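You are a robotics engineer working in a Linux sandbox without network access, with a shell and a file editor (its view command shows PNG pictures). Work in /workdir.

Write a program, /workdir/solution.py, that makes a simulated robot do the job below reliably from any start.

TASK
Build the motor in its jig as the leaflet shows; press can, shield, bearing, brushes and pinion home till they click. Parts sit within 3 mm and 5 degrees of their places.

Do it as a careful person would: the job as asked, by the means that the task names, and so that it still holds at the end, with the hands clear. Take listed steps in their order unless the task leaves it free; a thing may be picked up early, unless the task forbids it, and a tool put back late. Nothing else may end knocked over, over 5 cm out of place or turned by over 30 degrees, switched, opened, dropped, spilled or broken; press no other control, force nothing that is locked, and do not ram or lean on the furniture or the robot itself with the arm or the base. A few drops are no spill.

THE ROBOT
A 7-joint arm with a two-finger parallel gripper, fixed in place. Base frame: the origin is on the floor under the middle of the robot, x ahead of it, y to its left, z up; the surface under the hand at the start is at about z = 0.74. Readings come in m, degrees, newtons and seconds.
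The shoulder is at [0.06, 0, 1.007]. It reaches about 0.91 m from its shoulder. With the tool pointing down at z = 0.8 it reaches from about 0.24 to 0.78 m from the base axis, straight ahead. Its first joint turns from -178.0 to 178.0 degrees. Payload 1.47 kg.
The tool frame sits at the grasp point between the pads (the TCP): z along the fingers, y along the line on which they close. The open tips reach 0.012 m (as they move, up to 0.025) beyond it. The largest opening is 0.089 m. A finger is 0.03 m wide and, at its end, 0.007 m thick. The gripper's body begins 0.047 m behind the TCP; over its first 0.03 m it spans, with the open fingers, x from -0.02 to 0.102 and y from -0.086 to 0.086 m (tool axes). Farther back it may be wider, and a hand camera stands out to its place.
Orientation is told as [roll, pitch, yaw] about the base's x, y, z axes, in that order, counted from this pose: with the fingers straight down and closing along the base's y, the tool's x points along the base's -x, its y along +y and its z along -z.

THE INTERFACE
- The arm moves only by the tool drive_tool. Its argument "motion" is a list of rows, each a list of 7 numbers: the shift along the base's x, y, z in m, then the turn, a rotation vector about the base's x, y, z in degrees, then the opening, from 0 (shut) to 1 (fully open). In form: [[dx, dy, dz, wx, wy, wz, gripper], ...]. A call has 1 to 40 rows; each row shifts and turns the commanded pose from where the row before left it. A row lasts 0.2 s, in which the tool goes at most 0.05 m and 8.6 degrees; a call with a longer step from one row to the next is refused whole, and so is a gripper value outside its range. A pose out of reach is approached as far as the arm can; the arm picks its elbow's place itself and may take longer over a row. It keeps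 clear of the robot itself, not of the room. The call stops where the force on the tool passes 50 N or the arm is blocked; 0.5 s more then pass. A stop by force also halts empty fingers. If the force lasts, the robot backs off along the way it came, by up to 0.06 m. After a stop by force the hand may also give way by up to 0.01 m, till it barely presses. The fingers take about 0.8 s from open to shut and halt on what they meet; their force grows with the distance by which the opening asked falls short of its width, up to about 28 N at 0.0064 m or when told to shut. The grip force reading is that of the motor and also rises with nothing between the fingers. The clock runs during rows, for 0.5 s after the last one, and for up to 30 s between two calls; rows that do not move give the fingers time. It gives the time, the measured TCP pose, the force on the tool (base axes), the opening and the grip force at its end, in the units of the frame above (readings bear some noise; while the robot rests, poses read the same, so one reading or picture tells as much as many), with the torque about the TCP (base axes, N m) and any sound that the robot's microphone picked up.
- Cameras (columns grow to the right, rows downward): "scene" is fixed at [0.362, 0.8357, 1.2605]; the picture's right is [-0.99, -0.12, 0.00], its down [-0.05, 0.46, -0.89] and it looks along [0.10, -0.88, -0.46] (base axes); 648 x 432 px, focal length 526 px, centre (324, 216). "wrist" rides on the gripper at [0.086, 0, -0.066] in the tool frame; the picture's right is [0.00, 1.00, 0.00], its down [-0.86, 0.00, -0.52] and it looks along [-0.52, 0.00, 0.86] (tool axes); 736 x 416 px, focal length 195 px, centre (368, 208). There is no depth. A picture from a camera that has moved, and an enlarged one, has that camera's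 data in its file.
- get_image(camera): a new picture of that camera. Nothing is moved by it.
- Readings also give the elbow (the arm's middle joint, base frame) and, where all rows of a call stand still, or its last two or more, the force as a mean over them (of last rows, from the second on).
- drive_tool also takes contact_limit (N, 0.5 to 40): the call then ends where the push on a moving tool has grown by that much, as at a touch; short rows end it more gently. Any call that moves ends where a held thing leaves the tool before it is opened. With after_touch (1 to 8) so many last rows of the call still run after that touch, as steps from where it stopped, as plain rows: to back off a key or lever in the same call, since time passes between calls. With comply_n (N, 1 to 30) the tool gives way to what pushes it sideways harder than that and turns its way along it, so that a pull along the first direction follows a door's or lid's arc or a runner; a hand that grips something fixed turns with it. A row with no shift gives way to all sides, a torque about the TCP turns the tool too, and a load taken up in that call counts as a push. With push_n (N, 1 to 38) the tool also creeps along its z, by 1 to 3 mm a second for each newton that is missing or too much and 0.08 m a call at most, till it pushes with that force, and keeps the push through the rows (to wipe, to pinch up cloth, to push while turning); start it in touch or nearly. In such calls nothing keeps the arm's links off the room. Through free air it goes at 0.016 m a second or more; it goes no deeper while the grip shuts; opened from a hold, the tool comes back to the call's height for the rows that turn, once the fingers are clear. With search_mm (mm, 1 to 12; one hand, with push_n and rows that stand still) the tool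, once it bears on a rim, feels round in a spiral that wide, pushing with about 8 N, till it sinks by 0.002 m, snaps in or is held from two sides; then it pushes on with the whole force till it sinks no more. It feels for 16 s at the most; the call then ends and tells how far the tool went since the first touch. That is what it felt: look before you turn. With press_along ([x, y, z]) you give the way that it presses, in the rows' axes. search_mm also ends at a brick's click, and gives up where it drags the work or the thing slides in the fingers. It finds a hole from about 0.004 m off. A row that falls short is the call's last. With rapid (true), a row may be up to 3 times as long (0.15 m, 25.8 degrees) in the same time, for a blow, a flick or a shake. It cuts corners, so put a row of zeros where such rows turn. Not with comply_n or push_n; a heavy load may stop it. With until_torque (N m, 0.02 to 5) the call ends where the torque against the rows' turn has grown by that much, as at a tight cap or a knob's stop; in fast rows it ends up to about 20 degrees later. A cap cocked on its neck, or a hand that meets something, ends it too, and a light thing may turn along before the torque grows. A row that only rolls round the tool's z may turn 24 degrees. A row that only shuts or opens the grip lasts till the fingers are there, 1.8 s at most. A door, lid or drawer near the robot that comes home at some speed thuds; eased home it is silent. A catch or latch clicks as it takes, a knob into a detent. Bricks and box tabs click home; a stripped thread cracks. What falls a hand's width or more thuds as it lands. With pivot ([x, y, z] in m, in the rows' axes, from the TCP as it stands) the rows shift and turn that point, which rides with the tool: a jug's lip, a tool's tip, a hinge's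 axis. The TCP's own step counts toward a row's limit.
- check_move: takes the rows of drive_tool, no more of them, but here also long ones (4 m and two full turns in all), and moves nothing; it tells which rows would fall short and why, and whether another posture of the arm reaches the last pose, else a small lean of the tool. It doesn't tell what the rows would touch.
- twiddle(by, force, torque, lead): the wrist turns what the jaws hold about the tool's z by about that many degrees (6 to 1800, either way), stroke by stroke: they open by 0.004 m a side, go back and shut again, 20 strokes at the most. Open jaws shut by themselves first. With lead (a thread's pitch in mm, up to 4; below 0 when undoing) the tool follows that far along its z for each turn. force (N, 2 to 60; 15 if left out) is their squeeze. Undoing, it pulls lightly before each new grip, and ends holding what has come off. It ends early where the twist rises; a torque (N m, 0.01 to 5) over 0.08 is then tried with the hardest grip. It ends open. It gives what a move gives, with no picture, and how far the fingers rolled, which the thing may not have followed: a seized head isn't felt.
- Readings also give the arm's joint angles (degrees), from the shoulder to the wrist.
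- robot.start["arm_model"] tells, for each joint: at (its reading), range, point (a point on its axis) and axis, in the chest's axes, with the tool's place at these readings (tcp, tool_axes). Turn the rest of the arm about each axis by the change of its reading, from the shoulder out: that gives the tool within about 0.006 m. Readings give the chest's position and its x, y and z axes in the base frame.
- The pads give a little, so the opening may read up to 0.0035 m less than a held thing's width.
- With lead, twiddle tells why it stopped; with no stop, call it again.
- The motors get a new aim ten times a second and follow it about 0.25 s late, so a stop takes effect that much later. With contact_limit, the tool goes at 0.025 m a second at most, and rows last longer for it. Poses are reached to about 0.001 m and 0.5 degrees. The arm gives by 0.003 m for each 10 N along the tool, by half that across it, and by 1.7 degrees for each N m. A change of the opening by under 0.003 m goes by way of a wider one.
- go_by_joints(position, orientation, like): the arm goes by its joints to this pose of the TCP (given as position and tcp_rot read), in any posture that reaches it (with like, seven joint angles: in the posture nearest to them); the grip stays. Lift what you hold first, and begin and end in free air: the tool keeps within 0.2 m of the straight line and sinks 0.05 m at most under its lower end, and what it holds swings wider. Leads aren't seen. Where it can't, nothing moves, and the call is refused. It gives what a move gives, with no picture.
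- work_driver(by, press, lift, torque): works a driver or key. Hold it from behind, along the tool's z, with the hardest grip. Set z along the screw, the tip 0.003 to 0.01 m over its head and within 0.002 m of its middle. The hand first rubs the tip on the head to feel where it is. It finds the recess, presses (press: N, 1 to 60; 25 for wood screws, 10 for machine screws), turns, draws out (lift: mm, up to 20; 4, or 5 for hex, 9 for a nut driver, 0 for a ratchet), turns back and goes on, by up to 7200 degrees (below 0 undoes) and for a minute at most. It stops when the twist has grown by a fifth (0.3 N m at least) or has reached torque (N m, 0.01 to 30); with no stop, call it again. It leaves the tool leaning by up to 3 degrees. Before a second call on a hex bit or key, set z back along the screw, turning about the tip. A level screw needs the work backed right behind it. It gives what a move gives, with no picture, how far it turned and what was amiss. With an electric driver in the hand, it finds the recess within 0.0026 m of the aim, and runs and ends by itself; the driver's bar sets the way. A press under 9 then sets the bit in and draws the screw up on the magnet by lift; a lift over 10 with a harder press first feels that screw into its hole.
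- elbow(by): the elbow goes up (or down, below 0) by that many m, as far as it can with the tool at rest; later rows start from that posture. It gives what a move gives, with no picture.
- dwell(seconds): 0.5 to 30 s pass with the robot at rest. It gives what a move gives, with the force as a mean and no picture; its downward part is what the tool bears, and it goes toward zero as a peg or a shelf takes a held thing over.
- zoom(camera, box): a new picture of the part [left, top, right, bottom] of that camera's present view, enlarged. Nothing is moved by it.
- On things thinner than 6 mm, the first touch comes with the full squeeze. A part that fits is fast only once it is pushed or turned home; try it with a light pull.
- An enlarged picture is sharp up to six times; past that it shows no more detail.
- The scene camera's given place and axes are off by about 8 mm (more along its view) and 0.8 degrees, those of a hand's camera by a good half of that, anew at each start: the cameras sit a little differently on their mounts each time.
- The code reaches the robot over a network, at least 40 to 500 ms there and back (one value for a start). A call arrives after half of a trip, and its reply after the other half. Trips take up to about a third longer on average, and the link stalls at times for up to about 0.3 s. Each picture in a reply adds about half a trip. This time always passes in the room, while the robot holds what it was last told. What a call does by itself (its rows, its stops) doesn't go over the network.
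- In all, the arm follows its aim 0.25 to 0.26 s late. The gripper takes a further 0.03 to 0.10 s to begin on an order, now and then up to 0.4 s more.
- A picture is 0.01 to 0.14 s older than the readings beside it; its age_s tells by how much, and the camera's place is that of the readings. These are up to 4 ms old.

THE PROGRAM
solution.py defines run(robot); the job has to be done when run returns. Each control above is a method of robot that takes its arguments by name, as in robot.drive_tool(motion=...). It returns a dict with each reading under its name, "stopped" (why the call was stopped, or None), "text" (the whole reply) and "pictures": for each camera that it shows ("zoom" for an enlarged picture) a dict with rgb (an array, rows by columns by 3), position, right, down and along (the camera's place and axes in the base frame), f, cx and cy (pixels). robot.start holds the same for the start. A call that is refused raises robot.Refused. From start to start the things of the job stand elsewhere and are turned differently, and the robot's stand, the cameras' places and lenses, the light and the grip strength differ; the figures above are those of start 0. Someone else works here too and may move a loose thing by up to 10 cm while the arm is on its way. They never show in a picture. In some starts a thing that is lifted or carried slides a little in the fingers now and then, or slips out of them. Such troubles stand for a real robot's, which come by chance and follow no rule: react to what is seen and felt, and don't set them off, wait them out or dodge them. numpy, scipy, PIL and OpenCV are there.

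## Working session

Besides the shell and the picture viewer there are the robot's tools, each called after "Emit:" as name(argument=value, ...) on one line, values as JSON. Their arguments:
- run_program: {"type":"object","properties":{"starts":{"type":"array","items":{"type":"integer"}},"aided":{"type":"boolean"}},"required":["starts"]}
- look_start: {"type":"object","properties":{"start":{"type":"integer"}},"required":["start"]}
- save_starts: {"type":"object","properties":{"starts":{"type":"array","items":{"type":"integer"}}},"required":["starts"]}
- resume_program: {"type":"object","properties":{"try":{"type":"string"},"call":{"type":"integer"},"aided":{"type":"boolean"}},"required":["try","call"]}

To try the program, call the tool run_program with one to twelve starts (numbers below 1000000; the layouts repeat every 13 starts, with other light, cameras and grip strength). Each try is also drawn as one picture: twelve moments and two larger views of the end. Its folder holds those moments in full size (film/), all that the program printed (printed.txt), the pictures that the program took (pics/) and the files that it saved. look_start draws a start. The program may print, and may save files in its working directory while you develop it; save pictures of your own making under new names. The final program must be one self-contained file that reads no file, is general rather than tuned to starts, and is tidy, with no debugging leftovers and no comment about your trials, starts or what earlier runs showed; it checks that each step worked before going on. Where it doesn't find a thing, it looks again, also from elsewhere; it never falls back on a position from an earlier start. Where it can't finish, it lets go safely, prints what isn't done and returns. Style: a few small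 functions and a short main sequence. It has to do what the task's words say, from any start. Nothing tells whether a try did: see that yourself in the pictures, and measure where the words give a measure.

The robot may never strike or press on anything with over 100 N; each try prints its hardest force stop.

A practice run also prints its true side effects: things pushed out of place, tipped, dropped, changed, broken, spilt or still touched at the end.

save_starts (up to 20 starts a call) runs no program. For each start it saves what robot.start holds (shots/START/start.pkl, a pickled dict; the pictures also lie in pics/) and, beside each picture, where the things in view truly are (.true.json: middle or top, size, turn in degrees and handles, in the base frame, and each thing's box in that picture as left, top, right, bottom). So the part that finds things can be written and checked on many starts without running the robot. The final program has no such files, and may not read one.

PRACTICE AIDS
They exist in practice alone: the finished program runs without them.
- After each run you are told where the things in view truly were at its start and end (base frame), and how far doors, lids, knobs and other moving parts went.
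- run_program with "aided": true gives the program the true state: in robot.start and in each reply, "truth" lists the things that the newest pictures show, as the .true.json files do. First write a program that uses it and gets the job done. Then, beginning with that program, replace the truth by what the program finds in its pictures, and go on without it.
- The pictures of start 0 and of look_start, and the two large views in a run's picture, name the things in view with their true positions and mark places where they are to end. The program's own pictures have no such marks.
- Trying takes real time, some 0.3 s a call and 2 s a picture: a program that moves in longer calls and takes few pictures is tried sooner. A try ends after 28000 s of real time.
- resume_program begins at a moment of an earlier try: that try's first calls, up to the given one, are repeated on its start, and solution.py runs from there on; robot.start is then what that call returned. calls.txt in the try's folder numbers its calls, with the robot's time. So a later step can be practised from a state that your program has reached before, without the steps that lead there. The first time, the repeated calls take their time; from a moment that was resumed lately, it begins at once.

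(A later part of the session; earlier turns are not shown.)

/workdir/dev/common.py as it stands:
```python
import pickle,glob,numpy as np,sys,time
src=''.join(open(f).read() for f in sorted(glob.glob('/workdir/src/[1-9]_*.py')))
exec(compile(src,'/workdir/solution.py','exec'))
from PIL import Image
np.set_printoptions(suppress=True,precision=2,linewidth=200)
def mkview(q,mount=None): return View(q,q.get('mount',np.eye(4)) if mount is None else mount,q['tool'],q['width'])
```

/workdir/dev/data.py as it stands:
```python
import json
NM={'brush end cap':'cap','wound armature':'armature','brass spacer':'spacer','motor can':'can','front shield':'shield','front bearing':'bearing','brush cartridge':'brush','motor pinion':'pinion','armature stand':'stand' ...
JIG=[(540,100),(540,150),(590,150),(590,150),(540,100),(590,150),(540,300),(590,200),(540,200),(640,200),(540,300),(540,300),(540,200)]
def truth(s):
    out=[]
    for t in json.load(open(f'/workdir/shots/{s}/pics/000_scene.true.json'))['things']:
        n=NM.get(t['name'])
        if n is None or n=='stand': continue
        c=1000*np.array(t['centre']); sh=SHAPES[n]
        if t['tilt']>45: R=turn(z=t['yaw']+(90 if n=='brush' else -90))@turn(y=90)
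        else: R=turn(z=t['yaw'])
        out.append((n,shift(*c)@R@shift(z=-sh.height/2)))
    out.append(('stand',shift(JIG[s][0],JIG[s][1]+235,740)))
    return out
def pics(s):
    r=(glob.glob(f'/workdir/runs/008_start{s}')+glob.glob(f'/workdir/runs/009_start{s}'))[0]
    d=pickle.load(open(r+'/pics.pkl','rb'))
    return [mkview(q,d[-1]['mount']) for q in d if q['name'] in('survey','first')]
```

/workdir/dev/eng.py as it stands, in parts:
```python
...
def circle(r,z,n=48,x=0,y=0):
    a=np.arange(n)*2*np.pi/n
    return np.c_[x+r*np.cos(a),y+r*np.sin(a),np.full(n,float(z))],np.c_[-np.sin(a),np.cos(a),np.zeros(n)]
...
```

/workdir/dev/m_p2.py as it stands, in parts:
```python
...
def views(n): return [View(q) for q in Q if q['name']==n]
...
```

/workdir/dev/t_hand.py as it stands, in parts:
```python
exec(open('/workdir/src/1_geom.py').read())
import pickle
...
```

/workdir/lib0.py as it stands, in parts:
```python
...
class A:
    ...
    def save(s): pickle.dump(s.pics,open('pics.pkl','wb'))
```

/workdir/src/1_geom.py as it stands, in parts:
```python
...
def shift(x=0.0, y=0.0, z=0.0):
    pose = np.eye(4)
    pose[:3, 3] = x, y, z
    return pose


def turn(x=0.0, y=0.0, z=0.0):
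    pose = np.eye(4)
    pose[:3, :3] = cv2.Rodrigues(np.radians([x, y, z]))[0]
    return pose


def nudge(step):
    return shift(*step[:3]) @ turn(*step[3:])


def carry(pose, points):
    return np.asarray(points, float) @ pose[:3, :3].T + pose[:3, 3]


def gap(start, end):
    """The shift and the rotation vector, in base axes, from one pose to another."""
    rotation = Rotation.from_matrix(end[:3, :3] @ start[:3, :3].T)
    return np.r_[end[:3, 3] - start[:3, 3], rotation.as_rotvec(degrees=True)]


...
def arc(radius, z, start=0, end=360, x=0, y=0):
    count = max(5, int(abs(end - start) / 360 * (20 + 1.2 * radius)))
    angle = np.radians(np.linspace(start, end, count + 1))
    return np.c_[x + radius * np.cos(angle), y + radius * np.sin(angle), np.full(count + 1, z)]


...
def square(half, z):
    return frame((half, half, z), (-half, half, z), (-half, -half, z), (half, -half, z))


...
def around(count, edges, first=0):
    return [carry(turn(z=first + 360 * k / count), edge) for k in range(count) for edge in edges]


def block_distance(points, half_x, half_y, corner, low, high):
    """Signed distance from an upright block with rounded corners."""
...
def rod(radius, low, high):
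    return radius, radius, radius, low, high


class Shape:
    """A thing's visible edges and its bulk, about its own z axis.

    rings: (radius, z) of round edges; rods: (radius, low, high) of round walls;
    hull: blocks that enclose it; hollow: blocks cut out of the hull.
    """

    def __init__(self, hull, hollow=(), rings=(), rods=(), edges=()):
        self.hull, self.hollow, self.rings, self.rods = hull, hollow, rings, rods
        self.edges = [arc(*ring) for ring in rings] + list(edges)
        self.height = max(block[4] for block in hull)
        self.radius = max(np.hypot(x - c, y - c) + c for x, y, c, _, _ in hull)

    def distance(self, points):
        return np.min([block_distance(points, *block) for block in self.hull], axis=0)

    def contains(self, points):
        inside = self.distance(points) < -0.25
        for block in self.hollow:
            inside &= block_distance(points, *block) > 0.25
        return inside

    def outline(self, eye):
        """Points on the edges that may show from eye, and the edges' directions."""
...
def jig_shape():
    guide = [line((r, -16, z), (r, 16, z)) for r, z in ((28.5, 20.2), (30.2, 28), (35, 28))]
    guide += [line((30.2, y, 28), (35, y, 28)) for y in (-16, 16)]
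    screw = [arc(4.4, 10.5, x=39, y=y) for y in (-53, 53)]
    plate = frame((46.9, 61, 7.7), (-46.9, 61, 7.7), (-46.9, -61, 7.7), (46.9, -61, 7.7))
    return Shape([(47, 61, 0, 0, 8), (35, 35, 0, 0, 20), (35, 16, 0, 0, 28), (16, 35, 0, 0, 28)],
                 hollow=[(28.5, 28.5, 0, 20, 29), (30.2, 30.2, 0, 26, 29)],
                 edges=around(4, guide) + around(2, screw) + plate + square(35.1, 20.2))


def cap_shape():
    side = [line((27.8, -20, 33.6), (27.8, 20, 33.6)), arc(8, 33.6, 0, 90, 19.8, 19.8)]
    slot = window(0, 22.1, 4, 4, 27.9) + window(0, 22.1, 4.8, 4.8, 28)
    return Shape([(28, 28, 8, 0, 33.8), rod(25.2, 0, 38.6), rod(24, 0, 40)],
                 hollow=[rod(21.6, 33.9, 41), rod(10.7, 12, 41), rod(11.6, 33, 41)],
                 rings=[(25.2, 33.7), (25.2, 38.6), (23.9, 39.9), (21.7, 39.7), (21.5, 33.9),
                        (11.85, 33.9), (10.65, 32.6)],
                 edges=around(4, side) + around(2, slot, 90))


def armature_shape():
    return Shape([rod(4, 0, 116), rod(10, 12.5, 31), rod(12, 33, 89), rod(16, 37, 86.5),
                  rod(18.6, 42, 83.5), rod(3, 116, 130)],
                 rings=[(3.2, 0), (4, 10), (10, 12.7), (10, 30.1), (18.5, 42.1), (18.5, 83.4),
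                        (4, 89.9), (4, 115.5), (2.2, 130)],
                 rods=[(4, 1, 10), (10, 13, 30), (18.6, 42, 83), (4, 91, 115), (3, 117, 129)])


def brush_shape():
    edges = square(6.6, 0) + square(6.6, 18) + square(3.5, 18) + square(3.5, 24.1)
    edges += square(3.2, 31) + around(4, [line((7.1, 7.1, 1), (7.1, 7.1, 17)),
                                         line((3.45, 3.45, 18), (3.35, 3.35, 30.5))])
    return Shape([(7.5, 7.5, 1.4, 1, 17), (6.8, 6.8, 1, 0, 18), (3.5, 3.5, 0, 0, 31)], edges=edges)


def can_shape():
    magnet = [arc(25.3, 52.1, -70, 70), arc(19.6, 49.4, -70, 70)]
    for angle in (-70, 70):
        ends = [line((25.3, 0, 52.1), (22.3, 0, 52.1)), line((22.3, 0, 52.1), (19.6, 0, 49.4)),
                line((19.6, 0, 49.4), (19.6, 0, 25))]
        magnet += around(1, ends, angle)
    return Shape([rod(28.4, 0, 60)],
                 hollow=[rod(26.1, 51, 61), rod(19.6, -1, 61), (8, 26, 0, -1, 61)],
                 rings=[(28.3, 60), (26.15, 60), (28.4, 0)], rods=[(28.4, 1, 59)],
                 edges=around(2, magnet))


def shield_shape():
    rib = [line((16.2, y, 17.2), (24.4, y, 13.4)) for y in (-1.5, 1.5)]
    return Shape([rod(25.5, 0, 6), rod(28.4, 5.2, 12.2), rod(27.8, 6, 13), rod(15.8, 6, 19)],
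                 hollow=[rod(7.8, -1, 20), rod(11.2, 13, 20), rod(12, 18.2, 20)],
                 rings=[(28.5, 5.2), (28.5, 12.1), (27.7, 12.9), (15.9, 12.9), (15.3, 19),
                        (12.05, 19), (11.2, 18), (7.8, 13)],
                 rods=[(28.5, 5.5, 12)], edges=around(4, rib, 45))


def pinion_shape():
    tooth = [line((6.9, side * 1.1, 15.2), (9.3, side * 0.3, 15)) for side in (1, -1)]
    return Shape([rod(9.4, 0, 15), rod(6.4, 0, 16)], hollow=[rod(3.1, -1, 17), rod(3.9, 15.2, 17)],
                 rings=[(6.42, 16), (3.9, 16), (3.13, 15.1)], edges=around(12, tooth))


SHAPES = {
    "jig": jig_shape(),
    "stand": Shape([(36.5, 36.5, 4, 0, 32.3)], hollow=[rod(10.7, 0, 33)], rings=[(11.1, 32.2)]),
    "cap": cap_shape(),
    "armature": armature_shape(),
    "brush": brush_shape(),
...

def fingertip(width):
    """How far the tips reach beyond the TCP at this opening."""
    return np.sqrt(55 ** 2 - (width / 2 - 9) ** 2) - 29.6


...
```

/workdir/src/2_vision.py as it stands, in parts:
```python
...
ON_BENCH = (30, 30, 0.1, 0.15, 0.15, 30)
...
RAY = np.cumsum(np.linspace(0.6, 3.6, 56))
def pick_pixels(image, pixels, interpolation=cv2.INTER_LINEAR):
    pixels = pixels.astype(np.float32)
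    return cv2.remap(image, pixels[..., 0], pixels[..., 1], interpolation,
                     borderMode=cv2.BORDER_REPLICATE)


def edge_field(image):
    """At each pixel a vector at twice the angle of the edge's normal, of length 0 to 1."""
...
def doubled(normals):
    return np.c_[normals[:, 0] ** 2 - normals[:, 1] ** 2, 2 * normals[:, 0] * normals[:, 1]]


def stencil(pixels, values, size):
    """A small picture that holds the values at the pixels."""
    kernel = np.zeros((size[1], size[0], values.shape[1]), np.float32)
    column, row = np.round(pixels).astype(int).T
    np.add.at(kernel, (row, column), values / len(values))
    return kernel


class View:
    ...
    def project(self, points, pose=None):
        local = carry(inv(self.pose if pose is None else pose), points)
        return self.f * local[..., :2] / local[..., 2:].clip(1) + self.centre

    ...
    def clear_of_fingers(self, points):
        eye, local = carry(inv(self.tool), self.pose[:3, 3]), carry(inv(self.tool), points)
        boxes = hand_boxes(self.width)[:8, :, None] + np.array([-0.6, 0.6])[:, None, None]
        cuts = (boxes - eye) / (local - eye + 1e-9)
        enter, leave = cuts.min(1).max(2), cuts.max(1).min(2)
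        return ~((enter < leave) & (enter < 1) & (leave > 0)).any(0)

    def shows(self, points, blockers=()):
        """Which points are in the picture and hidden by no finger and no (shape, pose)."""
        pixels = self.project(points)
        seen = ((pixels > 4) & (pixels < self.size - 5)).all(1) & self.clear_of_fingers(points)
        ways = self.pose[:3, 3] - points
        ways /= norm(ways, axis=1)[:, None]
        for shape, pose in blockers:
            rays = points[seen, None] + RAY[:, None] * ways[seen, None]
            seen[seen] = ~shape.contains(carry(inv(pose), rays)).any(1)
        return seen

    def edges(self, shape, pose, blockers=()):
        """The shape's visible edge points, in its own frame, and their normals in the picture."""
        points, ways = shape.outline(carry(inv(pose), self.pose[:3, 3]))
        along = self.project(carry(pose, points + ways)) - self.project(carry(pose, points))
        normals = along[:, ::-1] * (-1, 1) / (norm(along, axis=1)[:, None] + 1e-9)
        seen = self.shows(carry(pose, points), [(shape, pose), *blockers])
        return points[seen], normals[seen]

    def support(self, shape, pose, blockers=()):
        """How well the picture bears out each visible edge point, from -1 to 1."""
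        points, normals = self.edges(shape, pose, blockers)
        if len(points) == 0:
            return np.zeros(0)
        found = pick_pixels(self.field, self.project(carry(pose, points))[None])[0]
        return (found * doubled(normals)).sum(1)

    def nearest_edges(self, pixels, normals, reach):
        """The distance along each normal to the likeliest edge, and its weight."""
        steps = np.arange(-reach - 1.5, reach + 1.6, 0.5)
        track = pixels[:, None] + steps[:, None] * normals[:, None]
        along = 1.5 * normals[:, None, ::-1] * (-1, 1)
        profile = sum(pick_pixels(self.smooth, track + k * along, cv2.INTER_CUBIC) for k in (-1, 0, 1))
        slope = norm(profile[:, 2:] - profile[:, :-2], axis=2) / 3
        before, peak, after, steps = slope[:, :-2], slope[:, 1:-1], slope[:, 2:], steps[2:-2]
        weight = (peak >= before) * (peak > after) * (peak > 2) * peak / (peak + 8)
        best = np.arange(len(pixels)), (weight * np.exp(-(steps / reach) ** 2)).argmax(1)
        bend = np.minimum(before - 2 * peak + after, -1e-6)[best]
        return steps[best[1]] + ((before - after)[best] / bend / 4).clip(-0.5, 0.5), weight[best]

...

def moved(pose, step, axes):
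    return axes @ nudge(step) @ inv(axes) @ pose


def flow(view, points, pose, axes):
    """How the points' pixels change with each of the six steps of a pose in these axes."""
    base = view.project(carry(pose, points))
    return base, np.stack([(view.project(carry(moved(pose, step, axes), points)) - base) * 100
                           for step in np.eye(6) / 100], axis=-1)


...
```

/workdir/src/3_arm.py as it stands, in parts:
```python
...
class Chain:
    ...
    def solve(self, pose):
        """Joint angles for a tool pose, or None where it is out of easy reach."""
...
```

View /tmp/a.png

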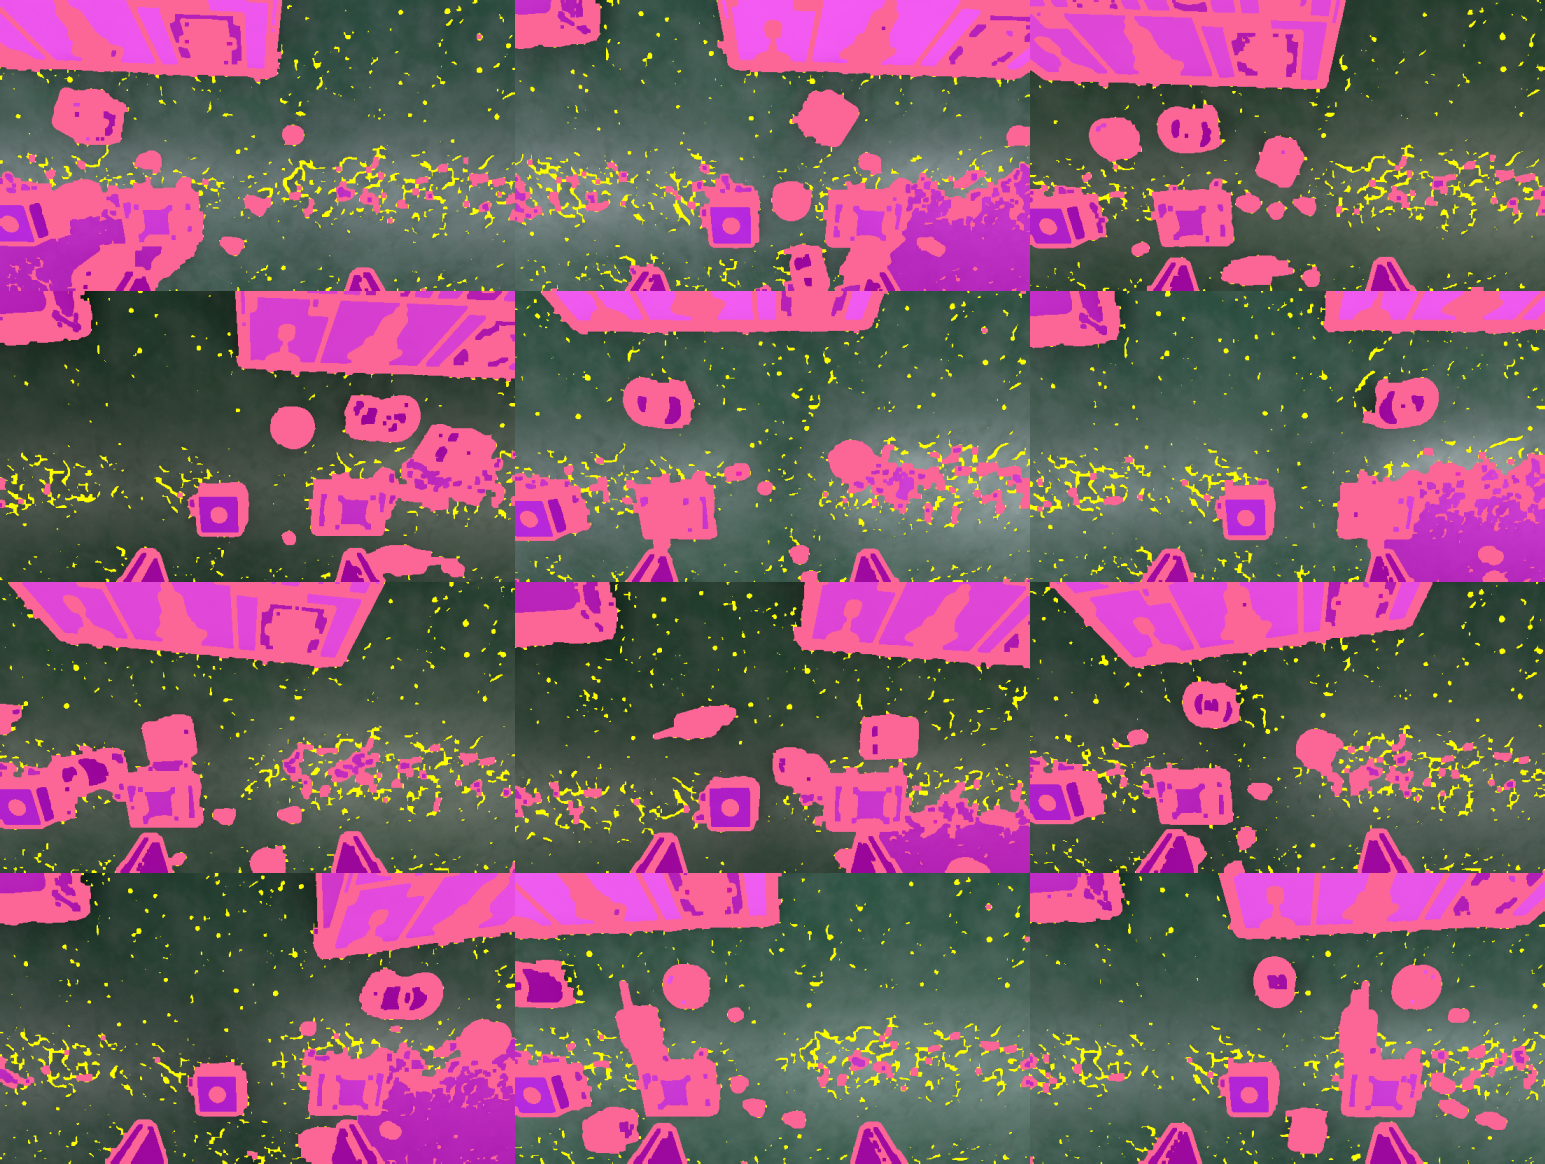

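```bash
cd /workdir && cat > dev/t2.py <<'E'
exec(open('/workdir/dev/common.py').read()); exec(open('/workdir/dev/data.py').read())
ims=[]
for s in (0,2,5,6,8,12):
  for v in pics(s)[2:4]:
    L=np.log(cv2.GaussianBlur(v.rgb.astype(np.float32),(0,0),0.9)+12)
    g=cv2.morphologyEx(L,cv2.MORPH_GRADIENT,np.ones((4,4),np.uint8)).max(2)
    busy=cv2.morphologyEx((g>0.3).astype(np.uint8),cv2.MORPH_CLOSE,np.ones((3,3),np.uint8))
    lab=cv2.connectedComponents(1-busy,connectivity=4)[1]
    mat=np.bincount(lab.ravel())[1:].argmax()+1
    m=cv2.morphologyEx((lab!=mat).astype(np.uint8),cv2.MORPH_OPEN,np.ones((7,7),np.uint8))
    im=v.rgb.copy(); im[busy>0]=(255,255,0); im[m>0]=v.rgb[m>0]*.4+np.array([150,0,150])
    ims.append(cv2.resize(im,None,fx=.7,fy=.7,interpolation=cv2.INTER_AREA))
Image.fromarray(np.vstack([np.hstack(ims[i:i+3]) for i in range(0,len(ims),3)])).save('/tmp/a.png')
E
python3 dev/t2.py
```

```text
(no output)
```

View /tmp/a.png

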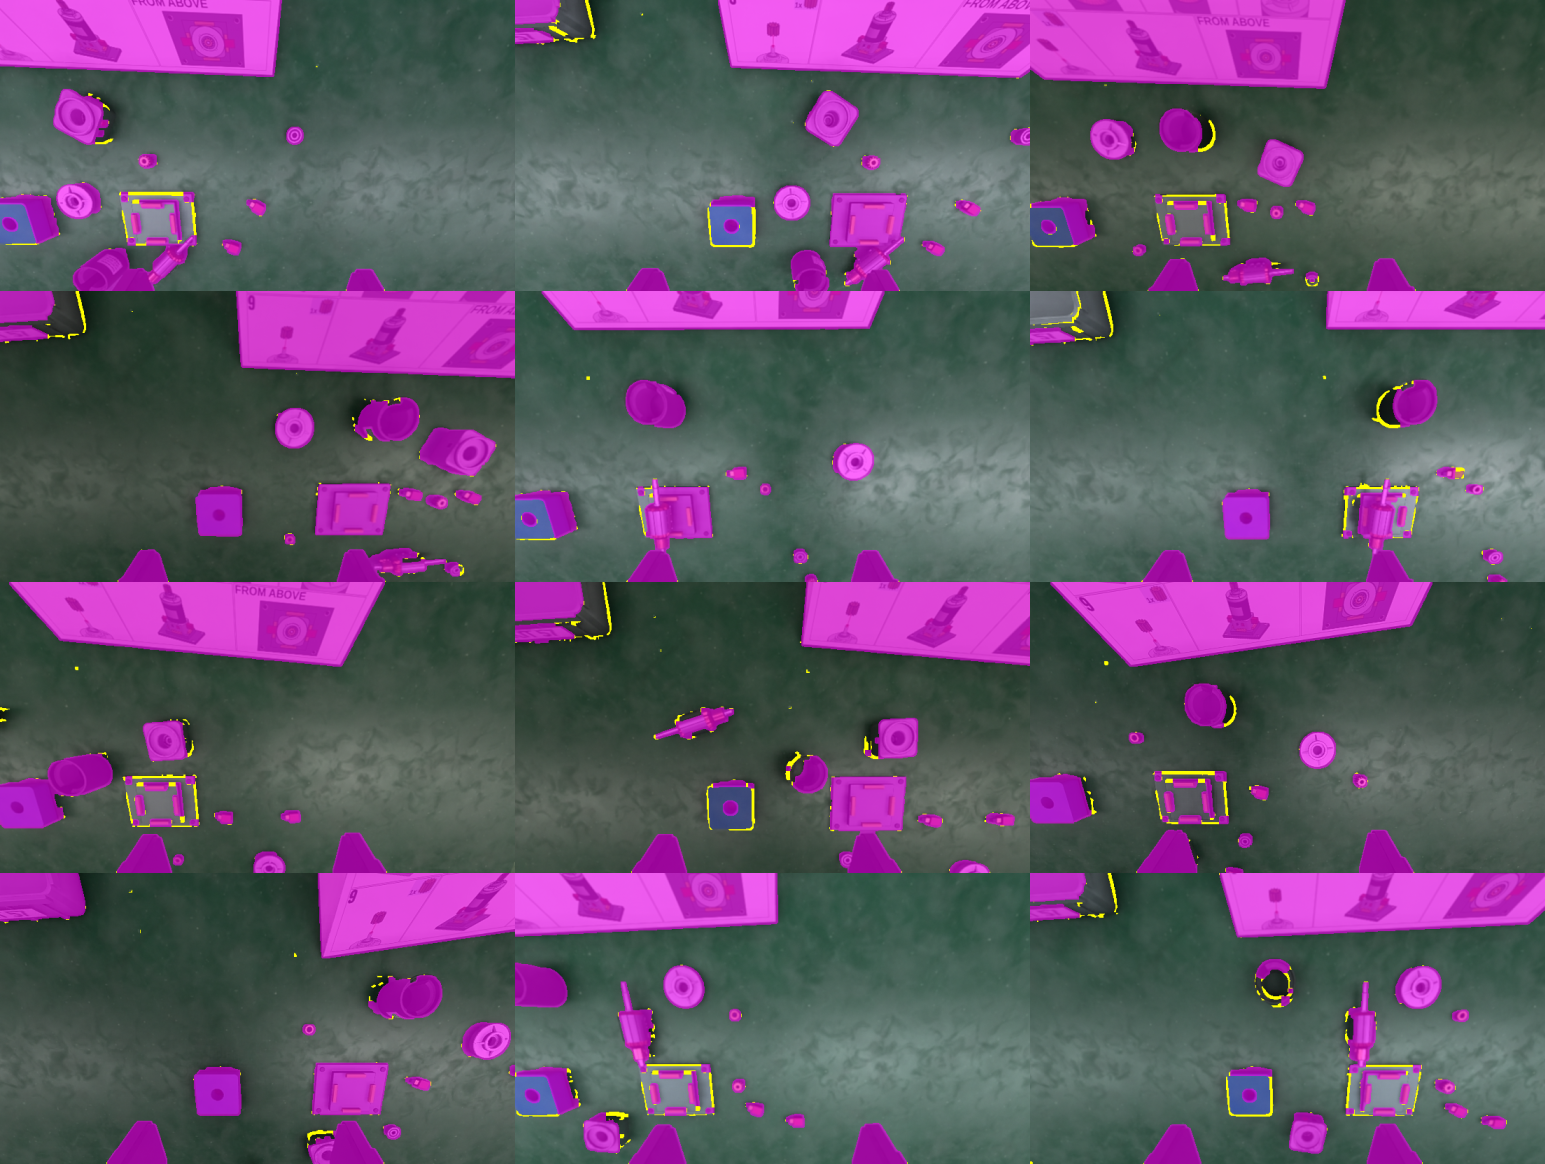

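```bash
cd /workdir && python3 - <<'E'
import re
g=open('src/1_geom.py').read()
g=g.replace('''    hull: blocks that enclose it; hollow: blocks cut out of the hull.
    """

    def __init__(self, hull, hollow=(), rings=(), rods=(), edges=()):
        self.hull, self.hollow, self.rings, self.rods = hull, hollow, rings, rods
        self.edges = [arc(*ring) for ring in rings] + list(edges)
        self.height = max(block[4] for block in hull)
        self.radius = max(np.hypot(x - c, y - c) + c for x, y, c, _, _ in hull)

    def distance(self, points):
        return np.min([block_distance(points, *block) for block in self.hull], axis=0)
''','''    hull: blocks that enclose it; hollow: blocks cut out of the hull;
    period: the turn after which its edges look the same.
    """

    def __init__(self, hull, hollow=(), rings=(), rods=(), edges=(), period=0):
        self.hull, self.hollow, self.rods, self.period = hull, hollow, rods, period
        self.edges = [arc(*ring) for ring in rings] + list(edges)
        self.height = max(block[4] for block in hull)
        self.radius = max(np.hypot(x - c, y - c) + c for x, y, c, _, _ in hull)
        reach = self.radius + 4
        grid = np.mgrid[-reach:reach:4, -reach:reach:4, -3:self.height + 4:4].reshape(3, -1).T
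        grid = grid[np.abs(self.distance(grid) - 2.1) < 2]
        slope = np.stack([self.distance(grid + step) - self.distance(grid) for step in np.eye(3) / 100])
        self.skin = grid - (100 * slope * self.distance(grid)).T

    def distance(self, points):
        return np.min([block_distance(points, *block) for block in self.hull], axis=0)
''')
g=g.replace("plate + square(35.1, 20.2))","plate + square(35.1, 20.2), period=180)")
g=g.replace("around(2, slot, 90))","around(2, slot, 90), period=180)")
g=g.replace("edges=edges)\n\n\ndef can","edges=edges,\n                 period=90)\n\n\ndef can")
g=g.replace("edges=around(2, magnet))","edges=around(2, magnet), period=180)")
g=g.replace("edges=around(4, rib, 45))","edges=around(4, rib, 45), period=90)")
g=g.replace("edges=around(12, tooth))","edges=around(12, tooth), period=30)")
g=g.replace('''    "stand": Shape([(36.5, 36.5, 4, 0, 32.3)], hollow=[rod(10.7, 0, 33)], rings=[(11.1, 32.2)]),
''','''    "stand": Shape([(36.5, 36.5, 4, 0, 32.3)], hollow=[rod(10.7, 0, 33)], rings=[(11.1, 32.2)],
                   edges=square(36.3, 32.1), period=90),
''')
g=g.replace('''def fingertip(width):''','''class Thing:
    """A named shape at a pose."""

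    def __init__(self, name, pose):
        self.name, self.shape, self.pose = name, SHAPES[name], pose

    def at(self, pose):
        return Thing(self.name, pose)

    @property
    def middle(self):
        return carry(self.pose, (0, 0, self.shape.height / 2))

    @property
    def skin(self):
        return carry(self.pose, self.shape.skin)

    def moved(self, step, axes):
        """The thing after a step along and about these axes."""
        return self.at(axes @ nudge(step) @ inv(axes) @ self.pose)

    def spun(self, angles):
        """The thing turned about the upright through its middle by each of the angles."""
        return [self.moved((0, 0, 0, 0, 0, angle), shift(*self.middle)) for angle in angles]


def fingertip(width):''')
open('src/1_geom.py','w').write(g)

v=open('src/2_vision.py').read()
a=v.index('    def shows(self'); b=v.index('    def nearest_edges')
v=v[:a]+'''    def shows(self, points, blockers=()):
        """Which points are in the picture and hidden by no finger and none of the blockers."""
        pixels = self.project(points)
        seen = ((pixels > 4) & (pixels < self.size - 5)).all(1) & self.clear_of_fingers(points)
        ways = self.pose[:3, 3] - points
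        ways /= norm(ways, axis=1)[:, None]
        for thing in blockers:
            aside = norm(np.cross(thing.middle - points, ways), axis=1)
            near = seen & (aside < np.hypot(thing.shape.radius, thing.shape.height / 2))
            rays = points[near, None] + RAY[:, None] * ways[near, None]
            seen[near] = ~thing.shape.contains(carry(inv(thing.pose), rays)).any(1)
        return seen

    def edges(self, thing, blockers=()):
        """The thing's visible edge points, in its own frame, and their normals in the picture."""
        points, ways = thing.shape.outline(carry(inv(thing.pose), self.pose[:3, 3]))
        along = self.project(carry(thing.pose, points + ways)) - self.project(carry(thing.pose, points))
        normals = along[:, ::-1] * (-1, 1) / (norm(along, axis=1)[:, None] + 1e-9)
        seen = self.shows(carry(thing.pose, points), [thing, *blockers])
        return points[seen], normals[seen]

    def support(self, thing, blockers=()):
        """How well the picture bears out each visible edge point, from -1 to 1."""
        points, normals = self.edges(thing, blockers)
        if len(points) == 0:
            return np.zeros(0)
        found = pick_pixels(self.field, self.project(carry(thing.pose, points))[None])[0]
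        return (found * doubled(normals)).sum(1)

    def silhouette(self, things):
        mask = np.zeros(self.rgb.shape[:2], np.uint8)
        for thing in things:
            pixels = self.project(thing.skin).clip(-5000, 5000).astype(np.int32)
            cv2.fillConvexPoly(mask, cv2.convexHull(pixels), 1)
        return mask

'''+v[b:v.index('def moved(pose')]+'''def flow(view, points, thing, axes):
    """How the points' pixels change with each of the thing's six steps in these axes."""
    base = view.project(carry(thing.pose, points))
    return base, np.stack([(view.project(carry(thing.moved(step, axes).pose, points)) - base) * 100
                           for step in np.eye(6) / 100], axis=-1)


def refine(thing, views, axes, slack, blockers, reaches):
    """Pull a thing onto the edges in the views; slack is its leeway along and about the axes."""
    step, stiffness = np.zeros(6), np.diag(np.array(slack, float) ** -2)
    seen = [view.edges(thing, blockers) for view in views]
    for reach in reaches:
        rows = []
        for view, (points, normals) in zip(views, seen):
            if len(points) > 10:
                pixels, change = flow(view, points, thing.moved(step, axes), axes)
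                miss, weight = view.nearest_edges(pixels, normals, reach)
                rows.append(np.c_[np.einsum("ni,nij->nj", normals, change), miss,
                                  weight * 100 / len(points)])
        if not rows:
            break
        rows, more = np.vstack(rows), np.zeros(6)
        slopes, miss = rows[:, :6], rows[:, 6]
        for _ in range(5):
            weight = rows[:, 7] / (1 + ((miss - slopes @ more) / max(0.6, reach / 3)) ** 2)
            more = np.linalg.solve(slopes.T @ (slopes * weight[:, None]) + stiffness,
                                   slopes.T @ (weight * miss) - stiffness @ step)
        step += more
    return thing.moved(step, axes)


def score(thing, views, blockers=()):
    support = np.concatenate([view.support(thing, blockers) for view in views])
    return support.sum() / max(len(support), 40)


def slide(guesses, view, axes, slack, reach, blockers):
    """Shift each guess by up to reach mm to where its edges suit best; the best come first."""
    shape, pixel = guesses[0].shape, view.f / norm(guesses[0].middle - view.pose[:3, 3])
    scale = min(1.0, 50 / (pixel * max(shape.radius, shape.height / 2)))
    span = int(reach * pixel * scale) + 1
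    small = cv2.resize(view.smooth, None, fx=scale, fy=scale, interpolation=cv2.INTER_AREA)
    border = span + 2
    field = cv2.copyMakeBorder(cv2.GaussianBlur(edge_field(small), (0, 0), 0.7),
                               *[border] * 4, cv2.BORDER_CONSTANT)
    ranked = []
    for guess in guesses:
        points, normals = view.edges(guess, blockers)
        if len(points) < 15:
            continue
        pixels, change = flow(view, points, guess, axes)
        pixels = (pixels + 0.5) * scale - 0.5 + border
        low, high = pixels.min(0).astype(int), pixels.max(0).astype(int) + 2
        patch = field[low[1] - span:high[1] + span, low[0] - span:high[0] + span]
        fit = cv2.matchTemplate(patch, stencil(pixels - low, doubled(normals), high - low), cv2.TM_CCORR)
        _, best, _, where = cv2.minMaxLoc(fit)
        leeway = np.array(slack[:3], float)
        step = leeway * (np.linalg.pinv(change.mean(0)[:, :3] * leeway) @ (np.array(where) - span))
        ranked.append((best, guess.moved((*step / scale, 0, 0, 0), axes)))
    return [guess for _, guess in sorted(ranked, key=lambda entry: -entry[0])]


def locate(guesses, views, slack=ON_BENCH, reach=12, blockers=(), axes=None, tries=3):
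    """The thing near one of the guesses that suits the views best, and its score."""
    axes = shift(*guesses[0].middle) if axes is None else axes
    best = guesses[0], 0.0
    for thing in slide(guesses, views[0], axes, slack, reach, blockers)[:tries]:
        for reaches in (8, 6, 4), (4, 3, 2, 1.5):
            thing = refine(thing, views, axes, slack, blockers, reaches)
        best = max(best, (thing, score(thing, views, blockers)), key=lambda entry: entry[1])
    return best
'''
open('src/2_vision.py','w').write(v)
E
cat > src/4_survey.py <<'E'


# ---------------------------------------------------------------- survey

def swell(mask, size):
    return cv2.dilate(mask, np.ones((size, size), np.uint8))


def opened(mask, size):
    return cv2.morphologyEx(mask, cv2.MORPH_OPEN, np.ones((size, size), np.uint8))


def clutter(view):
    """Where an overview shows something other than the bare mat."""
    tone = np.log(cv2.GaussianBlur(view.rgb.astype(np.float32), (0, 0), 0.9) + 12)
    steep = cv2.morphologyEx(tone, cv2.MORPH_GRADIENT, np.ones((4, 4), np.uint8)).max(2) > 0.24
    areas = cv2.connectedComponents(swell(1 - swell(steep.astype(np.uint8), 7), 7), connectivity=4)[1]
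    return (areas != np.bincount(areas.ravel())[1:].argmax() + 1).astype(np.uint8)


def resting(name, point, floor, tilts):
    """The ways a part can rest on the level floor with its middle over a point."""
    shape, guesses = SHAPES[name], []
    for tilt in tilts:
        pose = turn(y=tilt) @ shift(z=-shape.height / 2)
        thing = Thing(name, shift(*point[:2], floor - carry(pose, shape.skin)[:, 2].min()) @ pose)
        guesses += thing.spun(np.arange(0, 360, 10) if tilt == 90 else np.arange(0, shape.period + 1, 10))
    return guesses
E
cat > dev/data.py <<'E'
import json
NM={'brush end cap':'cap','wound armature':'armature','brass spacer':'spacer','motor can':'can','front shield':'shield','front bearing':'bearing','brush cartridge':'brush','motor pinion':'pinion','armature stand':'stand'}
JIG=[(540,100),(540,150),(590,150),(590,150),(540,100),(590,150),(540,300),(590,200),(540,200),(640,200),(540,300),(540,300),(540,200)]
def truth(s):
    out=[]
    for t in json.load(open(f'/workdir/shots/{s}/pics/000_scene.true.json'))['things']:
        n=NM.get(t['name'])
        if n is None or n=='stand': continue
        c=1000*np.array(t['centre']); sh=SHAPES[n]
        if t['tilt']>45: R=turn(z=t['yaw']+(90 if n=='brush' else -90))@turn(y=90)
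        else: R=turn(z=t['yaw'])
        out.append(Thing(n,shift(*c)@R@shift(z=-sh.height/2)))
    out.append(Thing('stand',shift(JIG[s][0],JIG[s][1]+235,740)))
    return out
def pics(s):
    r=(glob.glob(f'/workdir/runs/008_start{s}')+glob.glob(f'/workdir/runs/009_start{s}'))[0]
    d=pickle.load(open(r+'/pics.pkl','rb'))
    return [mkview(q,d[-1]['mount']) for q in d if q['name'] in('survey','first')]
E
cat > dev/t3.py <<'E'
exec(open('/workdir/dev/common.py').read()); exec(open('/workdir/dev/data.py').read())
print({n:len(s.skin) for n,s in SHAPES.items()})
names=['stand','can','cap','shield','armature','bearing','pinion','spacer','brush']
res={}
t0=time.time()
for s in (0,2,6,12):
  T=truth(s); V=pics(s)
  for t in T:
    v=min(V,key=lambda v:norm(v.project(t.middle[None])[0]-v.size/2))
    row=[]
    for n in names:
      if (names.index(n)<5)!=(names.index(t.name)<5): row.append(0); continue
      f,sc=locate(resting(n,t.middle+(3,-3,0),740,[90] if n in('brush','armature') else [0]),[v],reach=15,tries=2)
      row.append(sc)
      if n==t.name: e=gap(t.pose,f.pose); e[:3]=f.middle-t.middle
    print(s,t.name.ljust(9),np.array(row),e[[0,1,5]].round(1))
print(time.time()-t0)
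E
python3 dev/t3.py
```

```text
{'jig': 2148, 'stand': 1404, 'cap': 977, 'armature': 743, 'brush': 153, 'can': 1125, 'spacer': 75, 'shield': 566, 'bearing': 141, 'pinion': 138}
0 cap       [0.39 0.43 0.77 0.48 0.21 0.   0.   0.   0.  ] [ -0.1   0.5 -89.3]
0 armature  [0.19 0.23 0.27 0.22 0.25 0.   0.   0.   0.  ] [ 4.6  5.6 -3.8]
0 spacer    [0.   0.   0.   0.   0.   0.42 0.16 0.84 0.21] [ -0.5  -0.1 141. ]
0 can       [0.26 0.6  0.41 0.31 0.18 0.   0.   0.   0.  ] [ 0.3  0.1 -0.2]
0 shield    [0.25 0.4  0.56 0.78 0.19 0.   0.   0.   0.  ] [ 0.2 -0.3 89.5]
0 bearing   [0.   0.   0.   0.   0.   0.86 0.16 0.86 0.26] [   0.1    0.  -145.3]
0 brush     [0.   0.   0.   0.   0.   0.33 0.28 0.31 0.33] [-0.3  0.5  1.2]
0 brush     [0.   0.   0.   0.   0.   0.42 0.19 0.06 0.45] [ 0.2 -0.2 -1.4]
0 pinion    [0.   0.   0.   0.   0.   0.56 0.4  0.67 0.25] [ -0.4  -0.4 -60.4]
0 stand     [0.83 0.21 0.24 0.28 0.14 0.   0.   0.   0.  ] [ 0.4  0.2 89.8]
2 cap       [0.34 0.39 0.68 0.47 0.23 0.   0.   0.   0.  ] [  -0.1    0.1 -179.8]
2 armature  [0.12 0.19 0.18 0.1  0.18 0.   0.   0.   0.  ] [-0.6  0.7 -1.2]
2 spacer    [0.   0.   0.   0.   0.   0.2  0.15 0.83 0.16] [   0.3    0.8 -159.7]
2 can       [0.28 0.6  0.45 0.21 0.2  0.   0.   0.   0.  ] [  0.6  -0.2 179.6]
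2 shield    [0.24 0.44 0.5  0.73 0.19 0.   0.   0.   0.  ] [-0.  -0.4 89.8]
2 bearing   [0.   0.   0.   0.   0.   0.85 0.16 0.84 0.29] [  0.5   0.6 -78. ]
2 brush     [0.   0.   0.   0.   0.   0.34 0.26 0.   0.43] [-0.5  0.3  0.2]
2 brush     [0.   0.   0.   0.   0.   0.3  0.26 0.   0.29] [-0.1  1.1  2.9]
2 pinion    [0.   0.   0.   0.   0.   0.45 0.16 0.82 0.27] [  0.7   0.1 -58.6]
2 stand     [0.8  0.22 0.21 0.28 0.17 0.   0.   0.   0.  ] [ 0.5  0.  89.7]
6 cap       [0.37 0.41 0.77 0.48 0.21 0.   0.   0.   0.  ] [  0.    0.7 179.2]
6 armature  [0.12 0.11 0.14 0.12 0.27 0.   0.   0.   0.  ] [0.1 1.  1. ]
6 spacer    [0.   0.   0.   0.   0.   0.17 0.16 0.79 0.23] [  0.4   0.1 -75.7]
6 can       [0.31 0.53 0.37 0.29 0.22 0.   0.   0.   0.  ] [  1.1   0.6 179.8]
6 shield    [0.22 0.4  0.52 0.72 0.19 0.   0.   0.   0.  ] [  0.4   0.2 179.3]
6 bearing   [0.   0.   0.   0.   0.   0.84 0.16 0.83 0.31] [   0.6    0.3 -111.5]
6 brush     [0.   0.   0.   0.   0.   0.36 0.27 0.05 0.25] [ 0.8  0.9 -0.2]
6 brush     [0.   0.   0.   0.   0.   0.4  0.23 0.07 0.36] [ 0.1  0.7 -0.9]
6 pinion    [0.   0.   0.   0.   0.   0.44 0.19 0.84 0.31] [   0.6    0.1 -150.8]
6 stand     [0.79 0.27 0.25 0.28 0.14 0.   0.   0.   0.  ] [ 0.7  0.3 -0.2]
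12 cap       [0.37 0.44 0.75 0.5  0.19 0.   0.   0.   0.  ] [ -0.4   0.3 179.9]
12 armature  [0.18 0.17 0.28 0.2  0.25 0.   0.   0.   0.  ] [-1.2  3.1 -3.3]
12 spacer    [0.   0.   0.   0.   0.   0.18 0.15 0.82 0.18] [-0.   0.2 53.7]
12 can       [0.2  0.53 0.43 0.35 0.16 0.   0.   0.   0.  ] [-0.2  0.2  1. ]
12 shield    [0.32 0.37 0.57 0.74 0.19 0.   0.   0.   0.  ] [   0.3    0.  -179.9]
12 bearing   [0.   0.   0.   0.   0.   0.67 0.16 0.03 0.25] [-2.6  1.  48. ]
12 brush     [0.   0.   0.   0.   0.   0.45 0.17 0.03 0.49] [ 0.2 -0.2 -0.1]
12 brush     [0.   0.   0.   0.   0.   0.36 0.26 0.11 0.33] [-0.2  0.2 -2.4]
12 pinion    [0.   0.   0.   0.   0.   0.53 0.17 0.82 0.29] [ -0.1   0.3 -28.7]
12 stand     [0.81 0.22 0.22 0.12 0.16 0.   0.   0.   0.  ] [ 0.3 -0.  90. ]
27.055644512176514
```

```bash
cd /workdir && cat >> dev/common.py <<'E'
def overlay(v,things,k=2,blockers=None,crop=None):
    im=cv2.resize(v.rgb,None,fx=k,fy=k,interpolation=cv2.INTER_CUBIC); allp=[]
    for t in things:
        bl=[b for b in (things if blockers is None else blockers) if b is not t]
        p,n=v.edges(t,bl)
        if len(p)==0: continue
        px=(v.project(carry(t.pose,p))+.5)*k-.5; su=v.support(t,bl); allp.append(px)
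        for q,s in zip(px,su): cv2.circle(im,(int(q[0]*16),int(q[1]*16)),20,(0,255,0) if s>.4 else (255,255,0) if s>0 else (255,0,255),-1,cv2.LINE_AA,4)
    if crop and allp:
        a=np.vstack(allp); lo=(a.min(0)-crop).clip(0).astype(int); hi=(a.max(0)+crop).astype(int); im=im[lo[1]:hi[1],lo[0]:hi[0]]
    return im
def sheet(ims,cols=3,w=500,h=None,path='/tmp/a.png'):
    h=h or int(w*416/736); out=[]
    for im in ims:
        f=min(w/im.shape[1],h/im.shape[0]); im=cv2.resize(im,None,fx=f,fy=f,interpolation=cv2.INTER_AREA if f<1 else cv2.INTER_CUBIC)[:h,:w]
        c=np.zeros((h,w,3),np.uint8); c[:im.shape[0],:im.shape[1]]=im; out.append(c)
    while len(out)%cols: out.append(out[0]*0)
    Image.fromarray(np.vstack([np.hstack(out[i:i+cols]) for i in range(0,len(out),cols)])).save(path)
E
cat > dev/t4.py <<'E'
exec(open('/workdir/dev/common.py').read()); exec(open('/workdir/dev/data.py').read())
d=pickle.load(open('runs/006_start10/pics.pkl','rb'))
print([ (i,q.get('name')) for i,q in enumerate(d)], d[0].keys())
M=nudge(np.array([-4.96,-1.56,6.,-0.49,-0.6,0.14]))
T=truth(10); ims=[]
for q in d:
    if 'tool' not in q: q['tool']=shift(z=5000); q['width']=88
    v=mkview(q,M)
    for t in T:
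        if t.name in('armature','brush') and norm(v.project(t.middle[None])[0]-v.size/2)<70 and len([i for i in ims if i[0]==t.name])<3:
            f,s=locate([t],[v],reach=4); print(t.name,s); ims.append((t.name,overlay(v,[f],2,crop=30)))
sheet([i[1] for i in ims],3,520,400)
E
python3 dev/t4.py
```

```text
[(0, 'brush end cap'), (1, 'brush end cap'), (2, 'brush end cap'), (3, 'brush end cap'), (4, 'wound armature'), (5, 'wound armature'), (6, 'motor can'), (7, 'motor can'), (8, 'motor can'), (9, 'front shield'), (10, 'front shield'), (11, 'front shield'), (12, 'front shield'), (13, 'brass spacer'), (14, 'brass spacer'), (15, 'brass spacer'), (16, 'brass spacer'), (17, 'front bearing'), (18, 'front bearing'), (19, 'front bearing'), (20, 'front bearing'), (21, 'brush cartridge'), (22, 'brush cartridge'), (23, 'brush cartridge'), (24, 'brush cartridge'), (25, 'motor pinion'), (26, 'motor pinion'), (27, 'motor pinion'), (28, 'motor pinion'), (29, 'stand'), (30, 'stand')] dict_keys(['position', 'right', 'down', 'along', 'f', 'cx', 'cy', 'age_s', 'rgb', 'name', 'tcp', 'rot'])
armature 0.41004111381285746
armature 0.38461479561037976
brush 0.6540786357947347
brush 0.7432295030775519
brush 0.6485147529509862
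```

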